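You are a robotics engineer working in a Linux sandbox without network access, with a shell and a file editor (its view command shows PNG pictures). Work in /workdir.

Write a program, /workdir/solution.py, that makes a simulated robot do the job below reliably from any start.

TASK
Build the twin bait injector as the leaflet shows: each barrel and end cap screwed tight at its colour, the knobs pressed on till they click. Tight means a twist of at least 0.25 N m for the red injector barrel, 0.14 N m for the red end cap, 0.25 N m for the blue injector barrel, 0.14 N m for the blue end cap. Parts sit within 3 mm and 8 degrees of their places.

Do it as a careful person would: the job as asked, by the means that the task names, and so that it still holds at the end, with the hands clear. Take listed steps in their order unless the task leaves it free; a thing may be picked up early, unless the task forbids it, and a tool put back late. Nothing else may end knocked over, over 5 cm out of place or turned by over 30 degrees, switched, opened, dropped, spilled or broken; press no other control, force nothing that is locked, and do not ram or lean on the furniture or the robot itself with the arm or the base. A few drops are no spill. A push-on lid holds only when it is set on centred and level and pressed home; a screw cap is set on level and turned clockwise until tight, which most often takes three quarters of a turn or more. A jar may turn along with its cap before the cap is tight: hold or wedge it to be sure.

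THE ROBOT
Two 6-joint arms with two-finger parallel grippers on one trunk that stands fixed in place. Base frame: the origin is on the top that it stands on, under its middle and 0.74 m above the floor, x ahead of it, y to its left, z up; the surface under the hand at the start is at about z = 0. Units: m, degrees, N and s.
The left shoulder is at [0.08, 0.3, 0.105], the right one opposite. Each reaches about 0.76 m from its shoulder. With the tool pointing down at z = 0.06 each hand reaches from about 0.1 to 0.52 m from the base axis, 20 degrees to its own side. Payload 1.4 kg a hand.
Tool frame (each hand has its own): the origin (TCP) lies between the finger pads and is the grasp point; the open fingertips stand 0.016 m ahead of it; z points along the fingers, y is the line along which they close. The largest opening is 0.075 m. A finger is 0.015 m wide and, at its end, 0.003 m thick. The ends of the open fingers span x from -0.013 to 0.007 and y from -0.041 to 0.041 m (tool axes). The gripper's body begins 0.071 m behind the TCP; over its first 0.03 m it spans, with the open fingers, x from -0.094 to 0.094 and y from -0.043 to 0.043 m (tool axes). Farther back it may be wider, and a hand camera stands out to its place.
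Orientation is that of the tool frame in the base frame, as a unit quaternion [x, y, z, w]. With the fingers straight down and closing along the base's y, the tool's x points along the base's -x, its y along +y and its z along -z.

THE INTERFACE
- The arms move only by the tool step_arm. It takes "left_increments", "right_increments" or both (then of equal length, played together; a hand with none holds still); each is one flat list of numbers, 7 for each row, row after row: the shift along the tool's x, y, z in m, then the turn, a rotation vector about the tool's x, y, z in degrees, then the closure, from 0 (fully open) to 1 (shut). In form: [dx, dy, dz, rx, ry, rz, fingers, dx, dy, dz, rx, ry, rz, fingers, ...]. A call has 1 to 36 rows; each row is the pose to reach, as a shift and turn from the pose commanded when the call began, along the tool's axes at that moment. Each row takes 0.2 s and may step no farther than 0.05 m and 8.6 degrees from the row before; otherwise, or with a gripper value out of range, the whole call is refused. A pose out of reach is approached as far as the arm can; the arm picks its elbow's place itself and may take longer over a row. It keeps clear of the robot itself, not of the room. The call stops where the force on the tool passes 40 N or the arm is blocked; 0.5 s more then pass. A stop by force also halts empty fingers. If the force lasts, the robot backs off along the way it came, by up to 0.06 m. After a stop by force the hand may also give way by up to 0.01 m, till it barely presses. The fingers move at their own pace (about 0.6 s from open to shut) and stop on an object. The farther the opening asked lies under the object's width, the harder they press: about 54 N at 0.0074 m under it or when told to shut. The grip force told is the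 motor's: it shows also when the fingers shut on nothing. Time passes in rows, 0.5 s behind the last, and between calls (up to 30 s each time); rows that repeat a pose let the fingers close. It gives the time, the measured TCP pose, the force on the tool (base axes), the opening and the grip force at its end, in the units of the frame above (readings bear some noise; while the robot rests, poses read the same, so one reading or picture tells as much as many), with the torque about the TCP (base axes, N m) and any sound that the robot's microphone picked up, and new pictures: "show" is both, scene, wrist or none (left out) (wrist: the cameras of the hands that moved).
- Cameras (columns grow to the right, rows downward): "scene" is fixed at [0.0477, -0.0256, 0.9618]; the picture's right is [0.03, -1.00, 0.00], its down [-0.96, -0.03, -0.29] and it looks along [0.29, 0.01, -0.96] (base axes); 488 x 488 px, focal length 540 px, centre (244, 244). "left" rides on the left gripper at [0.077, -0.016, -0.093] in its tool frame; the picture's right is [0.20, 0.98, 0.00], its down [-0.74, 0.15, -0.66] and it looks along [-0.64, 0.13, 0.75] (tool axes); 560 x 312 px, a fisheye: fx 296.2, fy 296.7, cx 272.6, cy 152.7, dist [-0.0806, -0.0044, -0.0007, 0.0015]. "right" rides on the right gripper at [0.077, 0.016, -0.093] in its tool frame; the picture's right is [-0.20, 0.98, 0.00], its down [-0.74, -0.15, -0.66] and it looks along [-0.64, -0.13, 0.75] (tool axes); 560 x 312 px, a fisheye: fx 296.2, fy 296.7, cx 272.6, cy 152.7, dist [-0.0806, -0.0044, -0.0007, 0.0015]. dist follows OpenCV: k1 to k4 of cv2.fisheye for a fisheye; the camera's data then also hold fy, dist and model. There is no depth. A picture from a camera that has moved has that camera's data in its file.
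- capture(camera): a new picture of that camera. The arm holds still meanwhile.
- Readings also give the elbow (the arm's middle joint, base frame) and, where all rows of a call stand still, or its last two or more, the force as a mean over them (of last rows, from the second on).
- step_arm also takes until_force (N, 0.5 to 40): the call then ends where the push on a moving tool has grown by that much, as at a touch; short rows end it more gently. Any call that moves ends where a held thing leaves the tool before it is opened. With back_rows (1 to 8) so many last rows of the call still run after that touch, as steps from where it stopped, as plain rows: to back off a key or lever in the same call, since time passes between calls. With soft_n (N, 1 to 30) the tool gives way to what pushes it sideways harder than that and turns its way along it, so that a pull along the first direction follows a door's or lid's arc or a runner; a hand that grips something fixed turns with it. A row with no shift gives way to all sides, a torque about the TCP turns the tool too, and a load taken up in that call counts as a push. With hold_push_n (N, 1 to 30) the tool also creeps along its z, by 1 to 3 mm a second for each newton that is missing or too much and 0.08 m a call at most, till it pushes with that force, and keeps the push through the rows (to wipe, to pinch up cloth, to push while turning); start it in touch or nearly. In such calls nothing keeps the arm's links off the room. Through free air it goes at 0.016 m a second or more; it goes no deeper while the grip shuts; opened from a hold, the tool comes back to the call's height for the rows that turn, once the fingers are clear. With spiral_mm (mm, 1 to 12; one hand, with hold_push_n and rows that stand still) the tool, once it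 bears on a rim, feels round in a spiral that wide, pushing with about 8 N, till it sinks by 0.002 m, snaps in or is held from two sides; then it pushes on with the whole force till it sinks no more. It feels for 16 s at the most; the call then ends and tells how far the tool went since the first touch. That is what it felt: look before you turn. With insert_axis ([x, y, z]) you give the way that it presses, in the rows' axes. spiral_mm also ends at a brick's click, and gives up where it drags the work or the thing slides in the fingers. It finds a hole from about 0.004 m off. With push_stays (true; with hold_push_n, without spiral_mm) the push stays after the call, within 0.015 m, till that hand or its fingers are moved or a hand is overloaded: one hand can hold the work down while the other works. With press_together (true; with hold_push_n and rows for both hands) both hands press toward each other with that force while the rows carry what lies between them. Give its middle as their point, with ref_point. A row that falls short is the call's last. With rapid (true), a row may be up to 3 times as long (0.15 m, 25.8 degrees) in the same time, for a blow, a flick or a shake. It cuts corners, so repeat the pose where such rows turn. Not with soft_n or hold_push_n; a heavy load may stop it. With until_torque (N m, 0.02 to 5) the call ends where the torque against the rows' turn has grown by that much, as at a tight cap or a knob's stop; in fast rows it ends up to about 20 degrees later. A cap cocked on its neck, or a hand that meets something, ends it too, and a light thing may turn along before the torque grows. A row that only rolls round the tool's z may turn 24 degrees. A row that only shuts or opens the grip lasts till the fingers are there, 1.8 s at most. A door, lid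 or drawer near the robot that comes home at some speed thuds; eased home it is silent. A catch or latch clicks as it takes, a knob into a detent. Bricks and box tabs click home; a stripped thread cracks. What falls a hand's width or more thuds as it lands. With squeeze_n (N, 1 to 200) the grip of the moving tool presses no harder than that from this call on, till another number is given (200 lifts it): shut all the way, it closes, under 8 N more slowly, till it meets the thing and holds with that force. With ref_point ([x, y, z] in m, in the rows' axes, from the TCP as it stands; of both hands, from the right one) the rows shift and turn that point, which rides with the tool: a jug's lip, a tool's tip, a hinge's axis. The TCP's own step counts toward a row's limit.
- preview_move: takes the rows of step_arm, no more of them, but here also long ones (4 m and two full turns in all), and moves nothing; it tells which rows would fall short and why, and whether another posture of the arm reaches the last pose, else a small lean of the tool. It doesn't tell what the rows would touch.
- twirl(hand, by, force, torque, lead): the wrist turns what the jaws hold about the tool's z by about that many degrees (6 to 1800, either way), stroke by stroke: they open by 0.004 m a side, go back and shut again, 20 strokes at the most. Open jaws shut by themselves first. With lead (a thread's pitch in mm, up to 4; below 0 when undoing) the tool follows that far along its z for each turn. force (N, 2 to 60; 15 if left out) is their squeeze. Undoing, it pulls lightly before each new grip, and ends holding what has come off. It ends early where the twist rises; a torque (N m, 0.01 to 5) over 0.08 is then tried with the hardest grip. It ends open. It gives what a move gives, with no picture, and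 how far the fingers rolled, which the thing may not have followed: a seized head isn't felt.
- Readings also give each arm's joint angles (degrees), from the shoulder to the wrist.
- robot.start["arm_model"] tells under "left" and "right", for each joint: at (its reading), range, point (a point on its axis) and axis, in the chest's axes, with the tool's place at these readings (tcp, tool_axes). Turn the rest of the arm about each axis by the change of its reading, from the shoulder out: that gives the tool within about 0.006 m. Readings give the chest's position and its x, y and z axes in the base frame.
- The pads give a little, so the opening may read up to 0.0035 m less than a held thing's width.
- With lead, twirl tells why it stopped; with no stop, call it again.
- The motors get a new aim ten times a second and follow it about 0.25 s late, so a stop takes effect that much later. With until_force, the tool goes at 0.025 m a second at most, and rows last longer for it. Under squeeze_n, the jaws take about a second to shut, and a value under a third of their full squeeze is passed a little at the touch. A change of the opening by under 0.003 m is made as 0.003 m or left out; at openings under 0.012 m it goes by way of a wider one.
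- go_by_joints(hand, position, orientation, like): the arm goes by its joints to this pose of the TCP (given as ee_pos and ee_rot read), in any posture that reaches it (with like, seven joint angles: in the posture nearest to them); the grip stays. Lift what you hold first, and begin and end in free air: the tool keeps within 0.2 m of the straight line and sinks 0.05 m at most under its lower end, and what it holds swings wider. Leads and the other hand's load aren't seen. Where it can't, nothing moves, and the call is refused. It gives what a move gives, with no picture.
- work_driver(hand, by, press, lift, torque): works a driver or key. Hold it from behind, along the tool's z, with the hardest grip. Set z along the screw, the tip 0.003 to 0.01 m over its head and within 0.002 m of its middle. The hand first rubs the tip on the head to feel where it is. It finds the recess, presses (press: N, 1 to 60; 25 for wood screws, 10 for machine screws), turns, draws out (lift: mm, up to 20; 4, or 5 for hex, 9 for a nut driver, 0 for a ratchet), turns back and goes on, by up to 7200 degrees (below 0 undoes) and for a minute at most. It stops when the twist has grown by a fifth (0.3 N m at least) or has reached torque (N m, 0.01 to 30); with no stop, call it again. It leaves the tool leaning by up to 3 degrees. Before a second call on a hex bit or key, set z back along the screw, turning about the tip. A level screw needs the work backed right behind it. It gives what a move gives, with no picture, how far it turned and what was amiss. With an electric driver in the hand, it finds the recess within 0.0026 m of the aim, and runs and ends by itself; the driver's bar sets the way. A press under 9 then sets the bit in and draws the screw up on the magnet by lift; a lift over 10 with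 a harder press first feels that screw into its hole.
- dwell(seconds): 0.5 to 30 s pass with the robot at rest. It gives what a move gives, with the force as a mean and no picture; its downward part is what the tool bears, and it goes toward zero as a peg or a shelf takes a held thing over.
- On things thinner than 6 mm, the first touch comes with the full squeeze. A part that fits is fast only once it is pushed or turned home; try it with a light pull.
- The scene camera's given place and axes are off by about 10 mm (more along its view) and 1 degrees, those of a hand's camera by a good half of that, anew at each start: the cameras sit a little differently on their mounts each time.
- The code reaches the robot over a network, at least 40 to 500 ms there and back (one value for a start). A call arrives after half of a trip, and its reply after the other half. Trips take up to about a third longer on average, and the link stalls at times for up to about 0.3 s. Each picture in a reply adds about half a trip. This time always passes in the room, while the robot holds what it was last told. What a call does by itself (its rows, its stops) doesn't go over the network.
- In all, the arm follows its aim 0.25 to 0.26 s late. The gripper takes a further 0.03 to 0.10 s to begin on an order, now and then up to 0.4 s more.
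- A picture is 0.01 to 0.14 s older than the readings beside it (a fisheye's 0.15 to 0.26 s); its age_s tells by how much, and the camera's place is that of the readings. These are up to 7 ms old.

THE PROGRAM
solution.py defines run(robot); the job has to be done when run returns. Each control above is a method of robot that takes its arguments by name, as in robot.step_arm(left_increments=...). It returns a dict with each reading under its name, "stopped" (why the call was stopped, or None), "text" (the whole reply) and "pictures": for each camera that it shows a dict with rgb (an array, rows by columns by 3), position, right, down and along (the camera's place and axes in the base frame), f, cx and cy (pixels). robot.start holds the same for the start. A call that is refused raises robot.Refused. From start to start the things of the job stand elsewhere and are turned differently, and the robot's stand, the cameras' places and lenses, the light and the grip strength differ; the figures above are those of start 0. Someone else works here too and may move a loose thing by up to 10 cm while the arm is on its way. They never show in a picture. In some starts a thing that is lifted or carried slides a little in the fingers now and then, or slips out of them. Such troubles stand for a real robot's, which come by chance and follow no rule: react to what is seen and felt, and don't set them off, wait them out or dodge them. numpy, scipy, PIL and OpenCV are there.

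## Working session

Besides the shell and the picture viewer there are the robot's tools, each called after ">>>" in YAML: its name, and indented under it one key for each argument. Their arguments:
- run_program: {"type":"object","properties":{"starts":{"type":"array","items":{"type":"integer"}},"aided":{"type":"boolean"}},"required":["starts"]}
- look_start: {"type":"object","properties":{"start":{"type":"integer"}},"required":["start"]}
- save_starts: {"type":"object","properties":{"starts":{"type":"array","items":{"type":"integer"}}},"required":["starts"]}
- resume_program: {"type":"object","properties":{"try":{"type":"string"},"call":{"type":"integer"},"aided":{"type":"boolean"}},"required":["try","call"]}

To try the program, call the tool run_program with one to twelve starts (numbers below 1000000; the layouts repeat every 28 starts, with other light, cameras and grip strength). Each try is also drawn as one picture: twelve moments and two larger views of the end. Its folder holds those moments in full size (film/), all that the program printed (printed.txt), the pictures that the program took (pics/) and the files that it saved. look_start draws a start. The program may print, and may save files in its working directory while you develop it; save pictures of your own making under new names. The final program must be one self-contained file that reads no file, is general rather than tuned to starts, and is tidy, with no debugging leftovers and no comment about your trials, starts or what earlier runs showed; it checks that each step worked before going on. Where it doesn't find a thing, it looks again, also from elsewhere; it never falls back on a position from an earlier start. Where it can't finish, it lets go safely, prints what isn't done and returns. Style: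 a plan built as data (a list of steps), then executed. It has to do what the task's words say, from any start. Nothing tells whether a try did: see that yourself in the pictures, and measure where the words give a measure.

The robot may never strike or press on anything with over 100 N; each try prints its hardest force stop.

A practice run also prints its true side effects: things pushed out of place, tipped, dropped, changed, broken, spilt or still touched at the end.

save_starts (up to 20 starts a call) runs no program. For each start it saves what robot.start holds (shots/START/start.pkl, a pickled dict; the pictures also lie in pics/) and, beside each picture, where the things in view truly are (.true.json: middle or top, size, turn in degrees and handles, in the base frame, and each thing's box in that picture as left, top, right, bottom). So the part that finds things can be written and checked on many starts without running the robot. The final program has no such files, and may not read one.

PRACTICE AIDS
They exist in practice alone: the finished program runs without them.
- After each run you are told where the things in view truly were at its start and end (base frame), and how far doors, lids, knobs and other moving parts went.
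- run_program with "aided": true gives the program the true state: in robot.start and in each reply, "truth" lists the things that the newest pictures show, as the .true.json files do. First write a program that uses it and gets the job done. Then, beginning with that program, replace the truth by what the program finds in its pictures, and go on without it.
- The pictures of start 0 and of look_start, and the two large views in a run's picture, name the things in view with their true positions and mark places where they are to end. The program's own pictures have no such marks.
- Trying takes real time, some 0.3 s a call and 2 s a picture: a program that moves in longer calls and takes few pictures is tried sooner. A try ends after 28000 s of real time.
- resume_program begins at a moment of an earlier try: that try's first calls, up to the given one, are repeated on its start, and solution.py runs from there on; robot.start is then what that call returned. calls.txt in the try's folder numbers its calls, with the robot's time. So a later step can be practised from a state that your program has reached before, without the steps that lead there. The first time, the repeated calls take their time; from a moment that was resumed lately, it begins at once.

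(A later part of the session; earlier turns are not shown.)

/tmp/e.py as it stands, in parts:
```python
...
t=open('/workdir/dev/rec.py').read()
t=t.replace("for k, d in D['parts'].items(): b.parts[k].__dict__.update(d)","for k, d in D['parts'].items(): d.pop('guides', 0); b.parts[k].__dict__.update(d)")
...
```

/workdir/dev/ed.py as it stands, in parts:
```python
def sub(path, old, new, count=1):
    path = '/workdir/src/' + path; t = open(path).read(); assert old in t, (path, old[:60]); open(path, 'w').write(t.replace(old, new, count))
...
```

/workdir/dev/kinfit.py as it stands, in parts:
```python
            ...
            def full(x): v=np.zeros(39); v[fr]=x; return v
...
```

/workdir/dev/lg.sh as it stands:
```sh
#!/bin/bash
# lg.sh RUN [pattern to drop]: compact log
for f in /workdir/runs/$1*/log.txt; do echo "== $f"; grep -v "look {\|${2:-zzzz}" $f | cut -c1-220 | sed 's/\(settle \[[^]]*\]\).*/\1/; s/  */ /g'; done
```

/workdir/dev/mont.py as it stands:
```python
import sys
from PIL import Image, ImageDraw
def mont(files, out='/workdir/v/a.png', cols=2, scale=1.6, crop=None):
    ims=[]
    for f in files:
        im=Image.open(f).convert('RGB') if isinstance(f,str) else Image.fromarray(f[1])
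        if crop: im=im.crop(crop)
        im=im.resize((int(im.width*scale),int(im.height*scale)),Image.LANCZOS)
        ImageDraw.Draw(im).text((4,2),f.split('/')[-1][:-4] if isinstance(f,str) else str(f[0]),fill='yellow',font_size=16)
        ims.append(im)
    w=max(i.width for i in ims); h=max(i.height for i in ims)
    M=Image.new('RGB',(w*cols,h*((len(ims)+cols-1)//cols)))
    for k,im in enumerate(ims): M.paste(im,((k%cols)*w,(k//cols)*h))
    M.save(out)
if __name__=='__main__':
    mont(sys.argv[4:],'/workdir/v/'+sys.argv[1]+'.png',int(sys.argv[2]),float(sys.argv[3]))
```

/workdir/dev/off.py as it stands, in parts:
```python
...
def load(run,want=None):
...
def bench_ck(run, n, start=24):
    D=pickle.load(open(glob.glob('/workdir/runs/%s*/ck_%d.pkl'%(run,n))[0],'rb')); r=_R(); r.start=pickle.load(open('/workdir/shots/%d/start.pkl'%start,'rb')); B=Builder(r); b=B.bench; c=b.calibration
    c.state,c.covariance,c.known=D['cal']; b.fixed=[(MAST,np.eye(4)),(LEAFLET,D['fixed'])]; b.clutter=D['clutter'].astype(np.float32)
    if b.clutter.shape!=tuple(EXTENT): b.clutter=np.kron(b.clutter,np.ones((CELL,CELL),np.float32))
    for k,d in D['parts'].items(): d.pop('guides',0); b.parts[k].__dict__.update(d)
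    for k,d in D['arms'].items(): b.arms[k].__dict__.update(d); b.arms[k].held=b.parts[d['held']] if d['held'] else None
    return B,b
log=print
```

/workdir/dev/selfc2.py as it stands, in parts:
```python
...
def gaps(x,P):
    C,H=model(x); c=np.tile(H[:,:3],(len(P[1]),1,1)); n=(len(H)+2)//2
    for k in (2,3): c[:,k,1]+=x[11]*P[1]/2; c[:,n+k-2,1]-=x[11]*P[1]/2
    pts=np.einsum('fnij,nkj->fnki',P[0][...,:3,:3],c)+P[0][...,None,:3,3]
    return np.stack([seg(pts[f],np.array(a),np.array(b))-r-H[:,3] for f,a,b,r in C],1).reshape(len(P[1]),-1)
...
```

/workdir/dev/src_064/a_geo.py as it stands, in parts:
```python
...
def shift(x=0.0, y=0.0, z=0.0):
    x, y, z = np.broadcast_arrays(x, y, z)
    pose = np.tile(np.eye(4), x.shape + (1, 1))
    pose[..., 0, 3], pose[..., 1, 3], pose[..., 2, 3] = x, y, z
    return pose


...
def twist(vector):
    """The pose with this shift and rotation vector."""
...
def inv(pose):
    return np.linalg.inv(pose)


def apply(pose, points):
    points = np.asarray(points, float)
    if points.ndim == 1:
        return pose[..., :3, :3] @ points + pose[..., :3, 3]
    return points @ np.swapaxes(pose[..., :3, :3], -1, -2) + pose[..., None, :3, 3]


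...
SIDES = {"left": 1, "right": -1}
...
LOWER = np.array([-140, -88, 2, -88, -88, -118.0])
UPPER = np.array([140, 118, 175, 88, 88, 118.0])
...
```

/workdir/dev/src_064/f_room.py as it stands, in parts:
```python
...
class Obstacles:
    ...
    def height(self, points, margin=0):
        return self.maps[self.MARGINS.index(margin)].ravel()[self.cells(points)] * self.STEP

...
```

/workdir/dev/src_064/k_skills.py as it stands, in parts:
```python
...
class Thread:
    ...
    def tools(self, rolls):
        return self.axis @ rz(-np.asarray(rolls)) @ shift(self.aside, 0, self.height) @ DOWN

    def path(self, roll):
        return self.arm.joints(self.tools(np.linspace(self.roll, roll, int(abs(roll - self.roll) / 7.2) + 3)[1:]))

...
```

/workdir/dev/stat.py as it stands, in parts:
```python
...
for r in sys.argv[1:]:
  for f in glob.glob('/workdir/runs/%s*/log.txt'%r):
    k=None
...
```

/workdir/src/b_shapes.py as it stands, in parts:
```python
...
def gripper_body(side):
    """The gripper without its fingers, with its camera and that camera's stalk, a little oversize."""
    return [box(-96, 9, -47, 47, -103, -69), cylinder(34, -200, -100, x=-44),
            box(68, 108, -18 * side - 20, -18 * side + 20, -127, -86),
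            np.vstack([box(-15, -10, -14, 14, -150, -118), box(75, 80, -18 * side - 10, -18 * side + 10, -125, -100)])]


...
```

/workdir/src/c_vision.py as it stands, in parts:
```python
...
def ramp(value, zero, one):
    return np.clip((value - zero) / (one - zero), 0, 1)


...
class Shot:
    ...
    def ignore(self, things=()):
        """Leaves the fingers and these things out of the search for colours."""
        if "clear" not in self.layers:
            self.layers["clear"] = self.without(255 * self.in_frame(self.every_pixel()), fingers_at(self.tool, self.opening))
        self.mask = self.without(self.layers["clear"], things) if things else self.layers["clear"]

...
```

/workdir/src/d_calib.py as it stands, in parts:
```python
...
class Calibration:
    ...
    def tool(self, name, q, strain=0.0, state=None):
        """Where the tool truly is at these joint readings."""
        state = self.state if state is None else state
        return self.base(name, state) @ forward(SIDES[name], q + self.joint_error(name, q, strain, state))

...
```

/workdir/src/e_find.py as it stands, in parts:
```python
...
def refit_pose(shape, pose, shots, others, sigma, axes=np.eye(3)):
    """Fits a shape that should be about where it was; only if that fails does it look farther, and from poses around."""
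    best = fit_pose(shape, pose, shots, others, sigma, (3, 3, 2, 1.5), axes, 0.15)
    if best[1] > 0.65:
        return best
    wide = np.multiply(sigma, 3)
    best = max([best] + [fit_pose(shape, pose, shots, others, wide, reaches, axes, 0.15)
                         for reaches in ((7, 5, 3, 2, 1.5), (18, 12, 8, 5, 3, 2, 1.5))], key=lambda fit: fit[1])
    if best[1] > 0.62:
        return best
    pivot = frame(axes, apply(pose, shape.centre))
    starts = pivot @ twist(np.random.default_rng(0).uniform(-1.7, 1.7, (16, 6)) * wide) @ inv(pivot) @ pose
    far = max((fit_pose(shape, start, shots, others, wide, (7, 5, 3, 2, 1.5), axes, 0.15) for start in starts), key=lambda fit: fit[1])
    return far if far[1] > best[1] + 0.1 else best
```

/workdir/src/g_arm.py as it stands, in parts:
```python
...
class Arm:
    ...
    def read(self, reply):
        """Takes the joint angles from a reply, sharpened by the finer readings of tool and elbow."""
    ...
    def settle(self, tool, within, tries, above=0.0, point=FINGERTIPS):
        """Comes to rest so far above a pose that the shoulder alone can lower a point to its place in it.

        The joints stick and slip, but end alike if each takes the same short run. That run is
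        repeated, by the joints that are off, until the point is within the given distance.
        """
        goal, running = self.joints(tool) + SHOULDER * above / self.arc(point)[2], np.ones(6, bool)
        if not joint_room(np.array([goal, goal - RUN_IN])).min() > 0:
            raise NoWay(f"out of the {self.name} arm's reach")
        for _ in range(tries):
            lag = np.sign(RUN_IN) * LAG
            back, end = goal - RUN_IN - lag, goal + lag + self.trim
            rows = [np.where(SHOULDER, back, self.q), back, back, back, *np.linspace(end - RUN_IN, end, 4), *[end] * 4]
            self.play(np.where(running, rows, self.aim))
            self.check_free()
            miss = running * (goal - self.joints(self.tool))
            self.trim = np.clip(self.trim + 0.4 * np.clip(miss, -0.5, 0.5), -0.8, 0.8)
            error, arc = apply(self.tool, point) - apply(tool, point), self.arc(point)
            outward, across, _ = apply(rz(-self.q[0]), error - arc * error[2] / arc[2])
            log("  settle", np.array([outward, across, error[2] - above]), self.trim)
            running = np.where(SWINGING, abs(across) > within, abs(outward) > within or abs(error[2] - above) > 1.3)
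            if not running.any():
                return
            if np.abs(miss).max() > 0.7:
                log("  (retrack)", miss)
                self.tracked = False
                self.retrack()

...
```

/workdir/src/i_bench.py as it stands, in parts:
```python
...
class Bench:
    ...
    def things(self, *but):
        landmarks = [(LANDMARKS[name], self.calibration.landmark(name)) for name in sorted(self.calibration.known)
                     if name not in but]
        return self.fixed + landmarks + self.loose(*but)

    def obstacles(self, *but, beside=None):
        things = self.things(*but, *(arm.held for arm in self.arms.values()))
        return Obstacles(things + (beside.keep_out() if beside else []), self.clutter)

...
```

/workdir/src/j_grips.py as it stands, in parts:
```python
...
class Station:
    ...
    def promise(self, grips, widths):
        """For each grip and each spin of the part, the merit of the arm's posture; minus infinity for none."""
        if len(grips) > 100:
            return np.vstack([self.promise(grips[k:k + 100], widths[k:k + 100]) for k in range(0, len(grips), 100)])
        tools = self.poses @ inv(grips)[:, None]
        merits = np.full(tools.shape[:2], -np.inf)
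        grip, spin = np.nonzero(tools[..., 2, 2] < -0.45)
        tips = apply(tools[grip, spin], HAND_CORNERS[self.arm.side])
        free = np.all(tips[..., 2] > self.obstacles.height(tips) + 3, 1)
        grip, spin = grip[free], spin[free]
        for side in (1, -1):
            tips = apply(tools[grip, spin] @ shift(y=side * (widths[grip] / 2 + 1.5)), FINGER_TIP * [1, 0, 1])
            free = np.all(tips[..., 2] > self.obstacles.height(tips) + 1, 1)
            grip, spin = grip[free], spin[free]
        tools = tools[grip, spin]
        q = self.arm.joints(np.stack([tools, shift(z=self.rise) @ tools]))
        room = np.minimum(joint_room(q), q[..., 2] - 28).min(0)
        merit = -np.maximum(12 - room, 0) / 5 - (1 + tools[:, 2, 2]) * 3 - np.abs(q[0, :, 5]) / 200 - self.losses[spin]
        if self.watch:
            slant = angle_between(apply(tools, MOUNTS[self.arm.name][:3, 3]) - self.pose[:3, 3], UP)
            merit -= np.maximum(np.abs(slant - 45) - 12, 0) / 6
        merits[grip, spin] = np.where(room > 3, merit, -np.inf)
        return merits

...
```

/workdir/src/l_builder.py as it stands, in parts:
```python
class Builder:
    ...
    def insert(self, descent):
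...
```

>>> resume_program:
  try: "064_start64"
  call: 176
  aided: true

```text
start 64: the program ran to its end; ended at 1028 s after 246 calls; force stops 0; side effects: none; picture: runs/066_start64/film.png
truly, at the start (base frame, m): blending block middle [0.368, 0.07, 0.024], turned -19.0 degrees; nozzle insert middle [0.342, 0.268, 0.022], turned -40.0 degrees; seal ring middle [0.318, 0.352, 0.023], turned -92.0 degrees; plunger rod middle [0.438, 0.272, 0.067], turned -92.0 degrees; barrel brace middle [0.259, 0.316, 0.024], turned -92.0 degrees; nozzle insert middle [0.35, -0.07, 0.01], turned 152.0 degrees; seal ring middle [0.321, -0.228, 0.023], turned -90.0 degrees; plunger rod middle [0.444, -0.152, 0.067], turned -90.0 degrees; link bar middle [0.264, -0.19, 0.024], turned -90.0 degrees; red injector barrel middle [0.441, 0.348, 0.055], turned -92.0 degrees; red end cap middle [0.379, 0.35, 0.02], turned -92.0 degrees; push knob middle [0.34, 0.226, 0.011], turned -155.0 degrees; blue injector barrel middle [0.397, -0.297, 0.019], turned -125.0 degrees; blue end cap middle [0.382, -0.228, 0.02], turned -90.0 degrees; push knob middle [0.375, -0.089, 0.011], turned 89.0 degrees; injector parts board middle [0.351, 0.313, 0.012], turned -92.0 degrees
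truly, at the end (base frame, m): blending block middle [0.218, 0.024, 0.024], turned -91.0 degrees; nozzle insert middle [0.219, 0.058, 0.048], turned -113.0 degrees; seal ring middle [0.318, 0.352, 0.023], turned -92.0 degrees; plunger rod middle [0.438, 0.272, 0.067], turned -92.0 degrees; barrel brace middle [0.259, 0.316, 0.024], turned -92.0 degrees; nozzle insert middle [0.218, -0.01, 0.048], turned -164.0 degrees; seal ring middle [0.321, -0.228, 0.023], turned -90.0 degrees; plunger rod middle [0.444, -0.152, 0.067], turned -90.0 degrees; link bar middle [0.264, -0.19, 0.024], turned -90.0 degrees; red injector barrel middle [0.336, 0.14, 0.043], turned -133.0 degrees; red end cap middle [0.379, 0.35, 0.02], turned -92.0 degrees; push knob middle [0.34, 0.226, 0.011], turned -155.0 degrees; blue injector barrel middle [0.397, -0.297, 0.019], turned -125.0 degrees; blue end cap middle [0.382, -0.228, 0.02], turned -90.0 degrees; push knob middle [0.375, -0.089, 0.011], turned 89.0 degrees; injector parts board middle [0.351, 0.313, 0.012], turned -92.0 degrees
fit insert at red: the red barrel is not seen in the fingers
```

```bash
cd /workdir; dev/lg.sh 066 "settle\|guides" | cut -c1-150 | head -60
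```

```text
== /workdir/runs/066_start64/log.txt
 221 517 8 seek insert at red 0.32 [383.6 328.16 17.75]
 221 517 10 seek knob at red 0.64 [372.11 -78.14 9.41]
 221 517 12 seek knob at blue 0.69 [329.97 219.28 9.96]
 221 517 12 STEP fit insert at red
 225 536 14 inspect insert at red 2 0.42 0.36 [381.91 325.54 20.44] 85.68 3.86
 227 544 17 inspect insert at red 3 0.44 0.33 [381.97 327.18 19.81] 84.18 -2.03
 229 553 19 inspect insert at red 4 0.53 0.28 [381.81 327.05 21.62] 91.07 -1.34
 229 553 29 make room red barrel 1.9
 233 572 31 inspect red barrel 2 0.8 0.55 [430.31 352.58 11.91] 0.35 -159.46
 235 580 33 take red barrel 0.85 [ 0. -0. -0.] [-0.26 -0.92 -0.55]
 238 588 33 gripped 32.3 31.3 32.7 [ 0.11 0. -0.04 0. -0.1 0. ]
 240 591 34 held 0.18 [ -4.87 0.54 -14.02 0.43 5.22 -0.06]
 240 591 34 TROUBLE fit insert at red Failure('the red barrel is not seen in the fingers') 
 245 602 35 held 0.24 [ -4.6 -0.22 -15.1 -0.11 6.66 0. ]
 290 698 39 seek red barrel 0.59 [330.04 129.48 -1.22]
 290 698 39 STEP fit insert at red
 294 711 41 inspect insert at red 2 0.61 0.4 [382.32 326.67 21.19] 90.06 -0.17
 294 711 46 plan insert at red left -11.2 False [248.68 459.32 9.42] [ 16. 0. 12. -0. -90. -0.]
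 296 722 46 take insert at red 0.75 [0. 0.91 0.23] [-0.05 0.09 -0.51]
 300 732 46 gripped 17.0 13.5 17.8 [-0.19 0. -0.18 0. 0.06 0. ]
 302 735 46 held 0.81 [ 0.53 0.4 0.13 -0.01 -0.52 -0.01]
 305 743 46 held 0.74 [ 0.53 -0.23 -0.13 -0.11 -0.13 -0.01]
 313 762 48 inspect insert at red 2 0.7 0.49 [246.42 455.19 9.08] 90.44 134.84
 313 762 49 plan insert at red left -4.96 False [242. 466. 0.5] [ 8.93 0. 18.07 -0. -130. -0. ]
 315 770 49 take insert at red 0.67 [-0.31 -0.3 0.72] [ 0.77 -0.32 -0.42]
 317 776 49 (retrack) [-0.09 0.7 0.5 -2.09 0.7 -0. ]
 319 780 49 (retrack) [ 0.08 0.86 0.33 -1.61 0.38 0.14]
 321 784 49 (retrack) [-0.03 0.64 0.42 -1.82 1.17 0.05]
 323 788 49 (retrack) [ 0.21 0.82 0.3 -1.45 0.78 -0.18]
 325 792 49 gripped 17.0 12.3 17.8 [ 7.62 0. 2.88 0. -0.87 0. ]
 327 795 49 held 0.71 [ 6.45 0.78 -0.59 0.13 0.83 0.01]
 330 803 50 held 0.68 [-3.63 -0.97 1.25 0.01 -0.51 0.03]
 338 822 51 inspect insert at red 2 0.75 0.43 [240.23 464.12 0.18] 1.95 164.91
 338 822 52 plan insert at red left 2.64 True [208.42 60.98 40.8 ] [ 0.5 0. 25. 0. 180. 0. ]
 340 828 52 take insert at red 0.8 [ 0. 0. -0.] [ 0.28 -0.5 -0.55]
 342 834 52 (retrack) [ 0.03 -1.13 -0.72 0.7 -0.63 -0.06]
 344 838 52 (retrack) [-0.04 -0.93 -0.38 0.26 -0.53 -0.09]
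 348 847 52 gripped 17.0 14.0 17.8 [ 0.59 0. 1.9 0. -0.34 0. ]
 350 850 52 held 0.77 [ 0.46 0.12 0.17 0.13 -1.8 0. ]
 355 862 53 held 0.78 [-0.32 0.05 0.48 0.04 0.83 0. ]
 359 868 54 held 0.64 [ 0.31 -0.12 -0.41 0.17 -0.44 0. ]
 364 883 54 dipped 11 -5.19 [-0.66 -0.12 -0.02 0.39 0.31 -0.23]
 365 885 54 lowered 1.7 [-0.82 0.37 -0.03 0.13 -0.45 -0.23]
 369 890 54 check insert at red 0.78 [-0.59 0.21 0.75 -0.9 3.93 -0.01] ('T', [219, 58, 48], 0)
 370 895 54 CHECKPOINT 370 fit insert at red 196
 370 895 54 STEP fit insert at blue
 375 910 56 inspect insert at blue 2 0.83 0.29 [341.09 -68.24 19.26] 179.38 12.76
 375 910 61 plan insert at blue right -15.66 False [ 295.32 -351.32 9.42] [ 1. 0. 10.13 0. -30. 0. ]
 377 922 62 take insert at blue 0.77 [-0. -0. 0.] [-0.33 0.6 -0.49]
 381 933 62 gripped 8.5 33.3 9.8 [0.86 0. 1.03 0. 0.41 0. ]
 383 936 62 held 0.78 [ 0.57 0.22 -0.02 0.01 -3.5 -0. ]
 386 945 62 held 0.66 [ 0.77 -0.31 -0.51 0.02 -0.75 0.02]
 394 962 64 inspect insert at blue 2 0.7 0.39 [ 290.05 -347.08 5.12] 67.38 -43.18
 394 962 64 plan insert at blue right -3.39 True [208.02 -7.06 40.8 ] [ 11.43 0. 24.02 -0. -140. -0. ]
 396 967 65 take insert at blue 0.8 [-0.39 -0.3 0.19] [-1.18 0.4 -0.31]
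 400 978 65 gripped 17.0 13.8 17.8 [ 0.1 0. -0.99 0. 0.18 0. ]
 402 981 65 held 0.77 [ 1.15 -0.33 -0.06 0.25 -1.14 0. ]
 407 994 66 held 0.68 [-0.67 1.84 1.12 -0. 1.85 -0.03]
 411 1000 67 held 0.6 [ 0.36 -0.28 0.3 -0.06 -0.05 0. ]
```

```bash
cd /workdir; cat > /tmp/t.py <<'EOF'
exec(open('/workdir/dev/off.py').read())
cal,S,D=load('066',lambda n:n in (235,240,315,327))
ims=[np.clip(s.raw*s.gains,0,255).astype(np.uint8) for s in S]
cv2.imwrite('/workdir/v/a.png',np.vstack([np.hstack(ims[:2]),np.hstack(ims[2:])])[...,::-1])
for s in S: print(s.n,s.q,s.tool[:3,3],s.tool[:3,2],[(np.round(np.array(t['centre'])*1000),t['tilt']) for t in s.truth if 'red injector' in t['name'] or 'insert' in t['name']])
EOF
python3 /tmp/t.py; awk '$1>=315 && $1<=325' runs/066*/log.txt | cut -c1-120
```

```text
235 [ 7.35 28.61 67.11 77.12 -0.9  -3.34] [428.22 350.7  128.04] [ 0.08 -0.   -1.  ] [(array([402., 323.,  21.]), 90), (array([350., -70.,  10.]), 180), (array([441., 348.,  55.]), 0)]
240 [ 7.2  28.02 72.44 71.91 -0.93 -3.  ] [429.7  351.51 107.32] [ 0.08 -0.   -1.  ] [(array([402., 323.,  21.]), 90), (array([350., -70.,  10.]), 180), (array([440., 348.,  62.]), 0)]
315 [ 74.62  16.4  121.22  62.81 -34.22  56.94] [232.28 465.56  48.27] [ 0.45 -0.47 -0.76] [(array([251., 458.,   9.]), 90), (array([350., -70.,  10.]), 180), (array([336., 140.,  43.]), 0)]
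327 [ 74.5   15.86 120.29  64.4  -36.7   57.61] [237.46 468.09  58.85] [ 0.49 -0.47 -0.74] [(array([253., 460.,  42.]), 90), (array([350., -70.,  10.]), 180), (array([336., 140.,  43.]), 0)]
 315   770   49   look {'left board': 1.0} [208.18  26.75 -90.32]
 315   770   49 take insert at red 0.67 [-0.31 -0.3   0.72] [ 0.77 -0.32 -0.42]
 317   776   49   settle [-5.58 -1.15  8.23] [ 0.15  0.29  0.16 -0.48  0.02  0.1 ]
 317   776   49   (retrack) [-0.09  0.7   0.5  -2.09  0.7  -0.  ]
 319   780   49   settle [-5.06 -1.    6.94] [ 0.19  0.49  0.29 -0.68  0.18  0.15]
 319   780   49   (retrack) [ 0.08  0.86  0.33 -1.61  0.38  0.14]
 321   784   49   settle [-5.13 -2.37  8.45] [ 0.17  0.69  0.46 -0.8   0.38  0.17]
 321   784   49   (retrack) [-0.03  0.64  0.42 -1.82  1.17  0.05]
 323   788   49   settle [-4.7  -2.47  7.34] [ 0.26  0.8   0.58 -0.8   0.58  0.1 ]
 323   788   49   (retrack) [ 0.21  0.82  0.3  -1.45  0.78 -0.18]
 325   792   49   gripped 17.0 12.3 17.8 [ 7.62  0.    2.88  0.   -0.87  0.  ]
```

View /workdir/v/a.png

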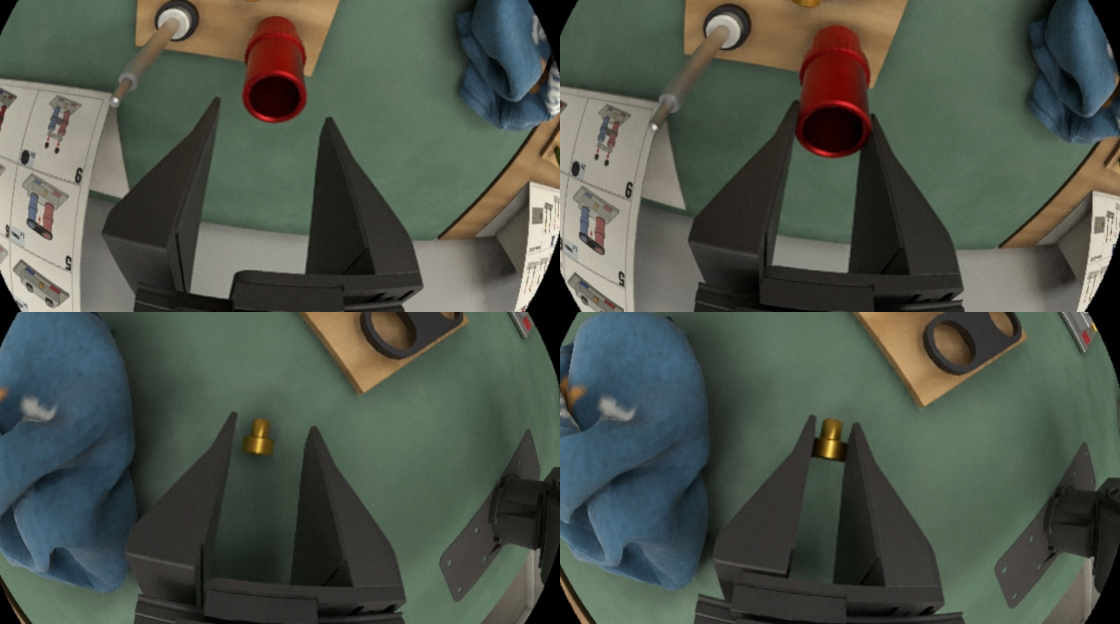

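```bash
cd /workdir; cat > /tmp/t.py <<'EOF'
exec(open('/workdir/dev/off.py').read())
import re
for d in sorted(glob.glob('/workdir/runs/06[46]*')):
    D=pickle.load(open(d+'/shots.pkl','rb')); Q={s['n']:s for s in D['shots']}; L=open(d+'/log.txt').read().split('\n')
    for i,l in enumerate(L):
        if ' gripped ' in l:
            st=[x for x in L[i-8:i] if 'settle' in x][-1:]; n=int(l.split()[0]); k=[m for m in Q if n<m<=n+3]
            if not k or not st: continue
            s=Q[k[0]]; tool=shift(z=-34)@s['tool']; side=SIDES[s['name']]
            low=[apply(tool,b) for b in gripper_body(side)]; z=[b[:,2].min() for b in low]
            if min(z)<32: print(d[-11:],n,np.round(z),low[int(np.argmin(z))][low[int(np.argmin(z))][:,2].argmin()].round(),tool[:3,3].round(),tool[2,:3],st[0].split('settle')[1].split(']')[0])
EOF
python3 /tmp/t.py
```

```text
064_start56 877 [ 30.  72. 120. 115.] [389.  48.  30.] [402. 174.  20.] [ 0.45  0.17 -0.88]  [-0.34  0.04  0.17
064_start58 79 [ 80. 116.  23.  53.] [197. 246.  23.] [264. 126.  38.] [-0.7  -0.01 -0.71]  [ 0.31 -0.11  0.28
064_start58 150 [ 68. 104.  11.  41.] [ 281. -213.   11.] [ 409. -275.   25.] [-0.7  -0.   -0.71]  [ 0.46 -0.21 -0.47
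064_start58 1192 [ 67. 103.  18.  47.] [344. 189.  18.] [343.  51.  19.] [-0.63 -0.02 -0.78]  [-0.75 -0.27 -0.72
064_start59 75 [ 28.  64. 136. 115.] [276.  60.  28.] [262. 187.  27.] [ 0.57 -0.   -0.82]  [ 0.37  0.12 -0.07
064_start59 133 [63. 99.  6. 36.] [ 444. -101.    6.] [ 522. -220.   21.] [-0.7  -0.02 -0.71]  [ 0.71  0.42 -0.45
064_start59 154 [60. 96.  3. 33.] [ 173. -382.    3.] [ 308. -428.   18.] [-0.71 -0.01 -0.71]  [-1.24 -0.85 -1.41
064_start59 258 [  8.  44. 124.  97.] [472.  95.   8.] [498. 220.  14.] [ 0.62 -0.02 -0.78]  [-0.27  0.58  1.22
064_start59 370 [ 67. 104.  21.  49.] [ 293. -275.   21.] [ 425. -329.   18.] [-0.6 -0.  -0.8]  [-0.34  0.63 -0.31
064_start61 92 [ 64. 100.   8.  38.] [221. 224.   8.] [318. 126.  21.] [-0.69 -0.01 -0.72]  [ 0.23  0.72 -0.02
064_start61 321 [ 28.  70. 129. 115.] [478. 336.  28.] [410. 443.  23.] [ 0.48 -0.17 -0.86]  [-0.11  0.28  1.1 
064_start61 1030 [ 65. 101.  14.  43.] [203. -63.  14.] [345. -43.  18.] [-0.64 -0.01 -0.77]  [0.81 0.66 1.22
064_start61 1048 [ 72. 109.  30.  58.] [ 221. -543.   30.] [ 316. -443.   21.] [-0.57  0.01 -0.82]  [-0.26 -0.71 -0.03
064_start65 264 [ 64. 100.  10.  40.] [185. 342.  10.] [322. 341.  19.] [-0.67 -0.01 -0.74]  [-0.69 -0.3  -1.7 
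064_start65 421 [ 26.  63. 135. 114.] [ 404. -431.   26.] [ 290. -487.   26.] [ 0.57  0.03 -0.82]  [-4.12  0.2   5.21
064_start69 803 [ 66. 102.  16.  45.] [335. 131.  16.] [302.  -3.  19.] [-0.64 -0.01 -0.77]  [0.7  0.23 0.73
064_start69 861 [ 19.  55. 127. 106.] [ 458. -169.   19.] [ 385. -273.   18.] [ 0.58  0.01 -0.82]  [0.79 0.91 0.79
064_start69 882 [ 18.  54. 127. 105.] [357. -32.  18.] [ 313. -151.   18.] [ 0.58  0.01 -0.82]  [1.35 0.75 0.13
064_start72 308 [63. 98. -1. 29.] [ 386. -484.   -1.] [ 462. -372.   27.] [-0.77  0.02 -0.64]  [-0.47  0.68  0.75
064_start72 807 [60. 96.  3. 32.] [ 282. -111.    3.] [ 419. -150.   18.] [-0.7  -0.01 -0.71]  [0.24 0.96 0.87
064_start72 827 [  9.  44. 128.  99.] [ 401. -456.    9.] [ 281. -498.   19.] [ 0.65  0.01 -0.76]  [0.87 0.46 0.45
064_start75 107 [ 65. 102.   8.  38.] [188. -54.   8.] [330. -59.  23.] [-0.7  -0.01 -0.71]  [ 0.98 -0.88 -0.75
064_start75 167 [ 70. 105.  12.  41.] [ 270. -313.   12.] [ 263. -455.   28.] [-0.71 -0.01 -0.71]  [-0.51  0.5  -1.22
064_start75 188 [ 13.  49. 134. 104.] [ 190. -413.   13.] [ 301. -351.   24.] [ 0.65  0.01 -0.76]  [-3.25  0.54  5.72
064_start75 332 [ 14.  56. 121. 105.] [266.   8.  14.] [313. 126.  19.] [ 0.56  0.16 -0.81]  [-4.71 -0.76  6.26
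064_start75 446 [62. 98.  9. 38.] [ 218. -408.    9.] [ 355. -423.   17.] [-0.67  0.   -0.74]  [ 0.77  0.29 -0.33
064_start81 348 [  8.  54. 113. 100.] [338. -69.   8.] [ 423. -163.   21.] [ 0.55 -0.32 -0.78]  [-0.81  0.21  1.57
064_start81 1034 [ 20.  56. 128. 107.] [368.  52.  20.] [329. 173.  19.] [ 0.58 -0.   -0.82]  [ 0.94 -0.09  0.81
064_start81 1054 [ 21.  58. 127. 108.] [260.  18.  21.] [309. 135.  19.] [ 0.56  0.02 -0.83]  [ 0.99 -0.41  0.56
066_start64 325 [ 11.  46. 134. 102.] [185. 583.  11.] [237. 468.  25.] [ 0.68  0.   -0.74]  [-4.7  -2.47  7.34
066_start64 400 [ 30.  72. 125. 114.] [ 365. -474.   30.] [ 304. -363.   19.] [ 0.45  0.15 -0.88]  [ 0.53 -0.29  0.65
```

```bash
cd /workdir; cat > /tmp/t.py <<'EOF'
exec(open('/workdir/dev/off.py').read())
ims=[]
for run,n in (('064_start65',421),('064_start75',188),('064_start75',332)):
    cal,S,D=load(run,lambda k:n-12<k<n+3); S=S[-2:]
    ims.append(np.hstack([np.clip(s.raw*s.gains,0,255).astype(np.uint8) for s in S])); print(S[-1].q)
    print(''.join(l[:110]+'\n' for l in open(glob.glob('/workdir/runs/%s*/log.txt'%run)[0]) if l.split()[0].isdigit() and n-9<int(l.split()[0])<n+3 and 'look' not in l).replace('\n\n','\n'))
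cv2.imwrite('/workdir/v/a.png',np.vstack(ims)[...,::-1])
print(LOWER,UPPER)
EOF
python3 /tmp/t.py
```

```text
[-15.03  24.63 104.04  72.36 -31.25  57.23]
 413   975  112 inspect blue barrel 2 0.73 0.51 [ 249.88 -531.1    21.43] 93.66 45.99
 413   975  112 plan blue barrel right -4.78 False [ 278.  -506.     0.5] [  49.86    0.     34.5    -0.   -12
 415   984  113 take blue barrel 0.72 [-0.08  0.1   0.25] [ 0.08  0.48 -0.86]
 417   989  113   settle [-0.01 -0.62  4.48] [ 0.27  0.25 -0.11 -0.29 -0.16 -0.11]
 418   992  113   settle [-2.67  0.57  4.81] [ 0.27  0.39  0.05 -0.5  -0.16 -0.11]
 419   995  113   settle [-3.19  0.7   4.97] [ 0.27  0.5   0.19 -0.5  -0.16 -0.11]
 420   998  113   settle [-4.12  0.2   5.21] [ 0.27  0.5   0.31 -0.5  -0.16 -0.11]
 421  1000  113   gripped 31.7 27.8 32.7 [ 5.78  0.    1.16  0.   -0.75  0.  ]
 423  1003  113   held 0.71 [-0.91 -0.68 -0.56 -0.29  0.65 -0.01]

[-44.81  -1.31 138.67  46.88  39.21 -78.76]
 180   436   67 inspect insert at blue 2 0.72 0.4 [ 313.5  -332.6     4.44] 66.02 -131.5
 180   436   67 plan insert at blue right -0.9 True [219.11   8.73  40.8 ] [   9.37    0.     25.03   -0.   -1
 182   442   67 take insert at blue 0.85 [0.2  0.67 1.43] [-0.01 -0.48  0.03]
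 184   448   67   settle [-6.1   0.55  8.26] [ 0.18  0.02 -0.25 -0.5  -0.38  0.2 ]
 185   451   67   settle [-4.72 -0.04  6.99] [ 0.18  0.35  0.07 -0.5  -0.38  0.2 ]
 186   454   67   settle [-4.17 -0.06  6.72] [ 0.18  0.5   0.38 -0.5  -0.38  0.2 ]
 187   457   67   settle [-3.25  0.54  5.72] [ 0.18  0.5   0.5  -0.5  -0.38  0.2 ]
 188   459   67   gripped 17.0 13.9 17.8 [ 5.47  0.   -1.83  0.   -0.12  0.  ]
 190   462   67   held 0.86 [-0.11 -0.68 -0.87 -0.28 -0.66  0.  ]

[-52.2   37.53  85.44  83.67  28.61 -30.52]
 324   770   89 inspect red barrel 2 0.82 0.61 [310.53 188.36  22.42] 94.5 -89.28
 324   770   90 plan red barrel left -5.87 False [318.  146.    0.5] [  49.86    0.     34.5    -0.   -120.   
 326   776   90 take red barrel 0.74 [-0.17  0.03 -0.43] [-0.01  0.68 -0.24]
 328   782   90   settle [-3.55  0.05  6.78] [ 0.23  0.5  -0.11 -0.45 -0.03  0.35]
 329   785   90   settle [-3.91 -0.37  5.79] [ 0.23  0.5   0.07 -0.5  -0.03  0.35]
 330   788   90   settle [-4.61 -0.76  5.91] [ 0.23  0.5   0.19 -0.5  -0.03  0.35]
 331   792   90   settle [-4.71 -0.76  6.26] [ 0.23  0.5   0.5  -0.5  -0.03  0.35]
 332   793   90   gripped 32.2 25.6 32.7 [ 6.65  0.    2.01  0.   -0.57  0.  ]
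 334   796   90   held 0.75 [-4.6   0.08 -1.06 -0.33  0.46  0.02]

[-140.  -88.    2.  -88.  -88. -118.] [140. 118. 175.  88.  88. 118.]
```

View /workdir/v/a.png

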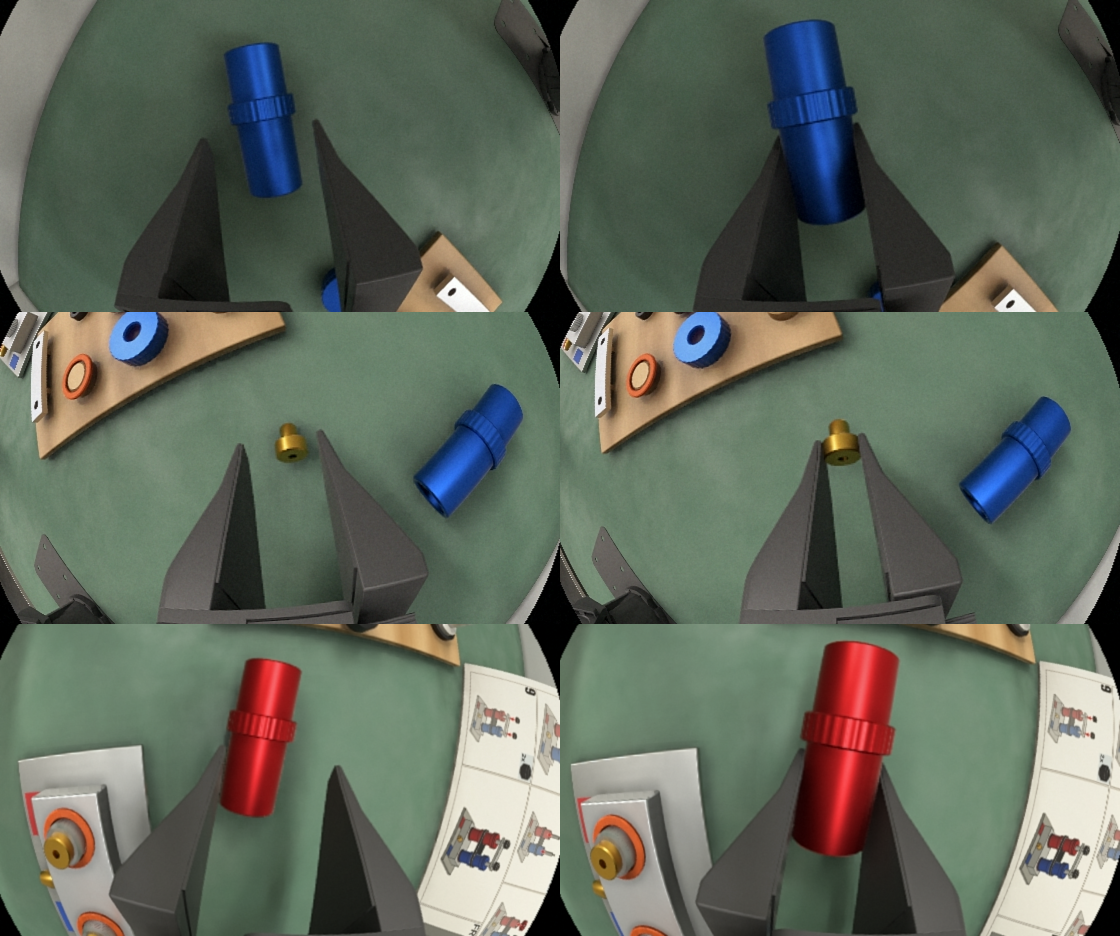

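```bash
cd /workdir; cat > /tmp/e.py <<'EOF'
import sys; sys.path.insert(0,'/workdir/dev')
from ed import *
sub('j_grips.py','''        merits = np.full(tools.shape[:2], -np.inf)
''','''        merits, gaps = np.full(tools.shape[:2], -np.inf), np.zeros(tools.shape[:2])
''')
sub('j_grips.py','''        free = np.all(tips[..., 2] > self.obstacles.height(tips) + 3, 1)
        grip, spin = grip[free], spin[free]
''','''        gaps[grip, spin] = np.min(tips[..., 2] - self.obstacles.height(tips), 1)
        grip, spin = np.nonzero(gaps > 3)
''')
sub('j_grips.py','''        if self.watch:
            slant''','''        merit -= 1.5 * ramp(gaps[grip, spin], 16, 6)
        if self.watch:
            slant''')
sub('e_find.py','''    starts = pivot @ twist(np.random.default_rng(0).uniform(-1.7, 1.7, (16, 6)) * wide) @ inv(pivot) @ pose
''','''    around = pivot @ twist(np.random.default_rng(0).uniform(-1.7, 1.7, (14, 6)) * wide) @ inv(pivot)
    starts = np.concatenate([around, shift(z=np.array([-32, -24, -16, -8, 8, 16]))]) @ pose
''')
sub('g_arm.py','''        for _ in range(tries):
            lag =''','''        for attempt in range(tries):
            lag =''')
sub('g_arm.py','if np.abs(miss).max() > 0.7:','if attempt == 1 and np.abs(miss).max() > 0.6:')
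EOF
python3 /tmp/e.py; cat > /tmp/t.py <<'EOF'
exec(open('/workdir/dev/off.py').read())
B,b=bench_ck('064_start64',63); cal,S,D=load('066',lambda n:n==240); s=S[0]; s.ignore(); p=b.parts['red barrel']
pose=shift(430.05,351.7,11.4+35)
t=time.process_time(); q,share=refit_pose(p.kind.shape,pose,[s],b.things(p),(1.3,0.5,1.3,0.5,2.5,0.5),s.tool[:3,:3]); print(share,q[:3,3],time.process_time()-t)
EOF
python3 /tmp/t.py; sed -n '/^def /p' dev/tall.py | head; python3 - <<'EOF'
used=[1,4,5,6,7,24,28,30,31,32,33,34,35,36,37,40,41,44,56,58,59,61,64,65,69,72,75,81,82]
print(sorted(set(u%28 for u in [56,58,59,61,64,65,69,72,75,81,82])))
EOF
dev/build.sh dev/rec.py
```

```text
0.5440414507772021 [429.86 352.3   16.58] 0.4438740419999998
[0, 2, 3, 5, 8, 9, 13, 16, 19, 25, 26]
2722 solution.py
```

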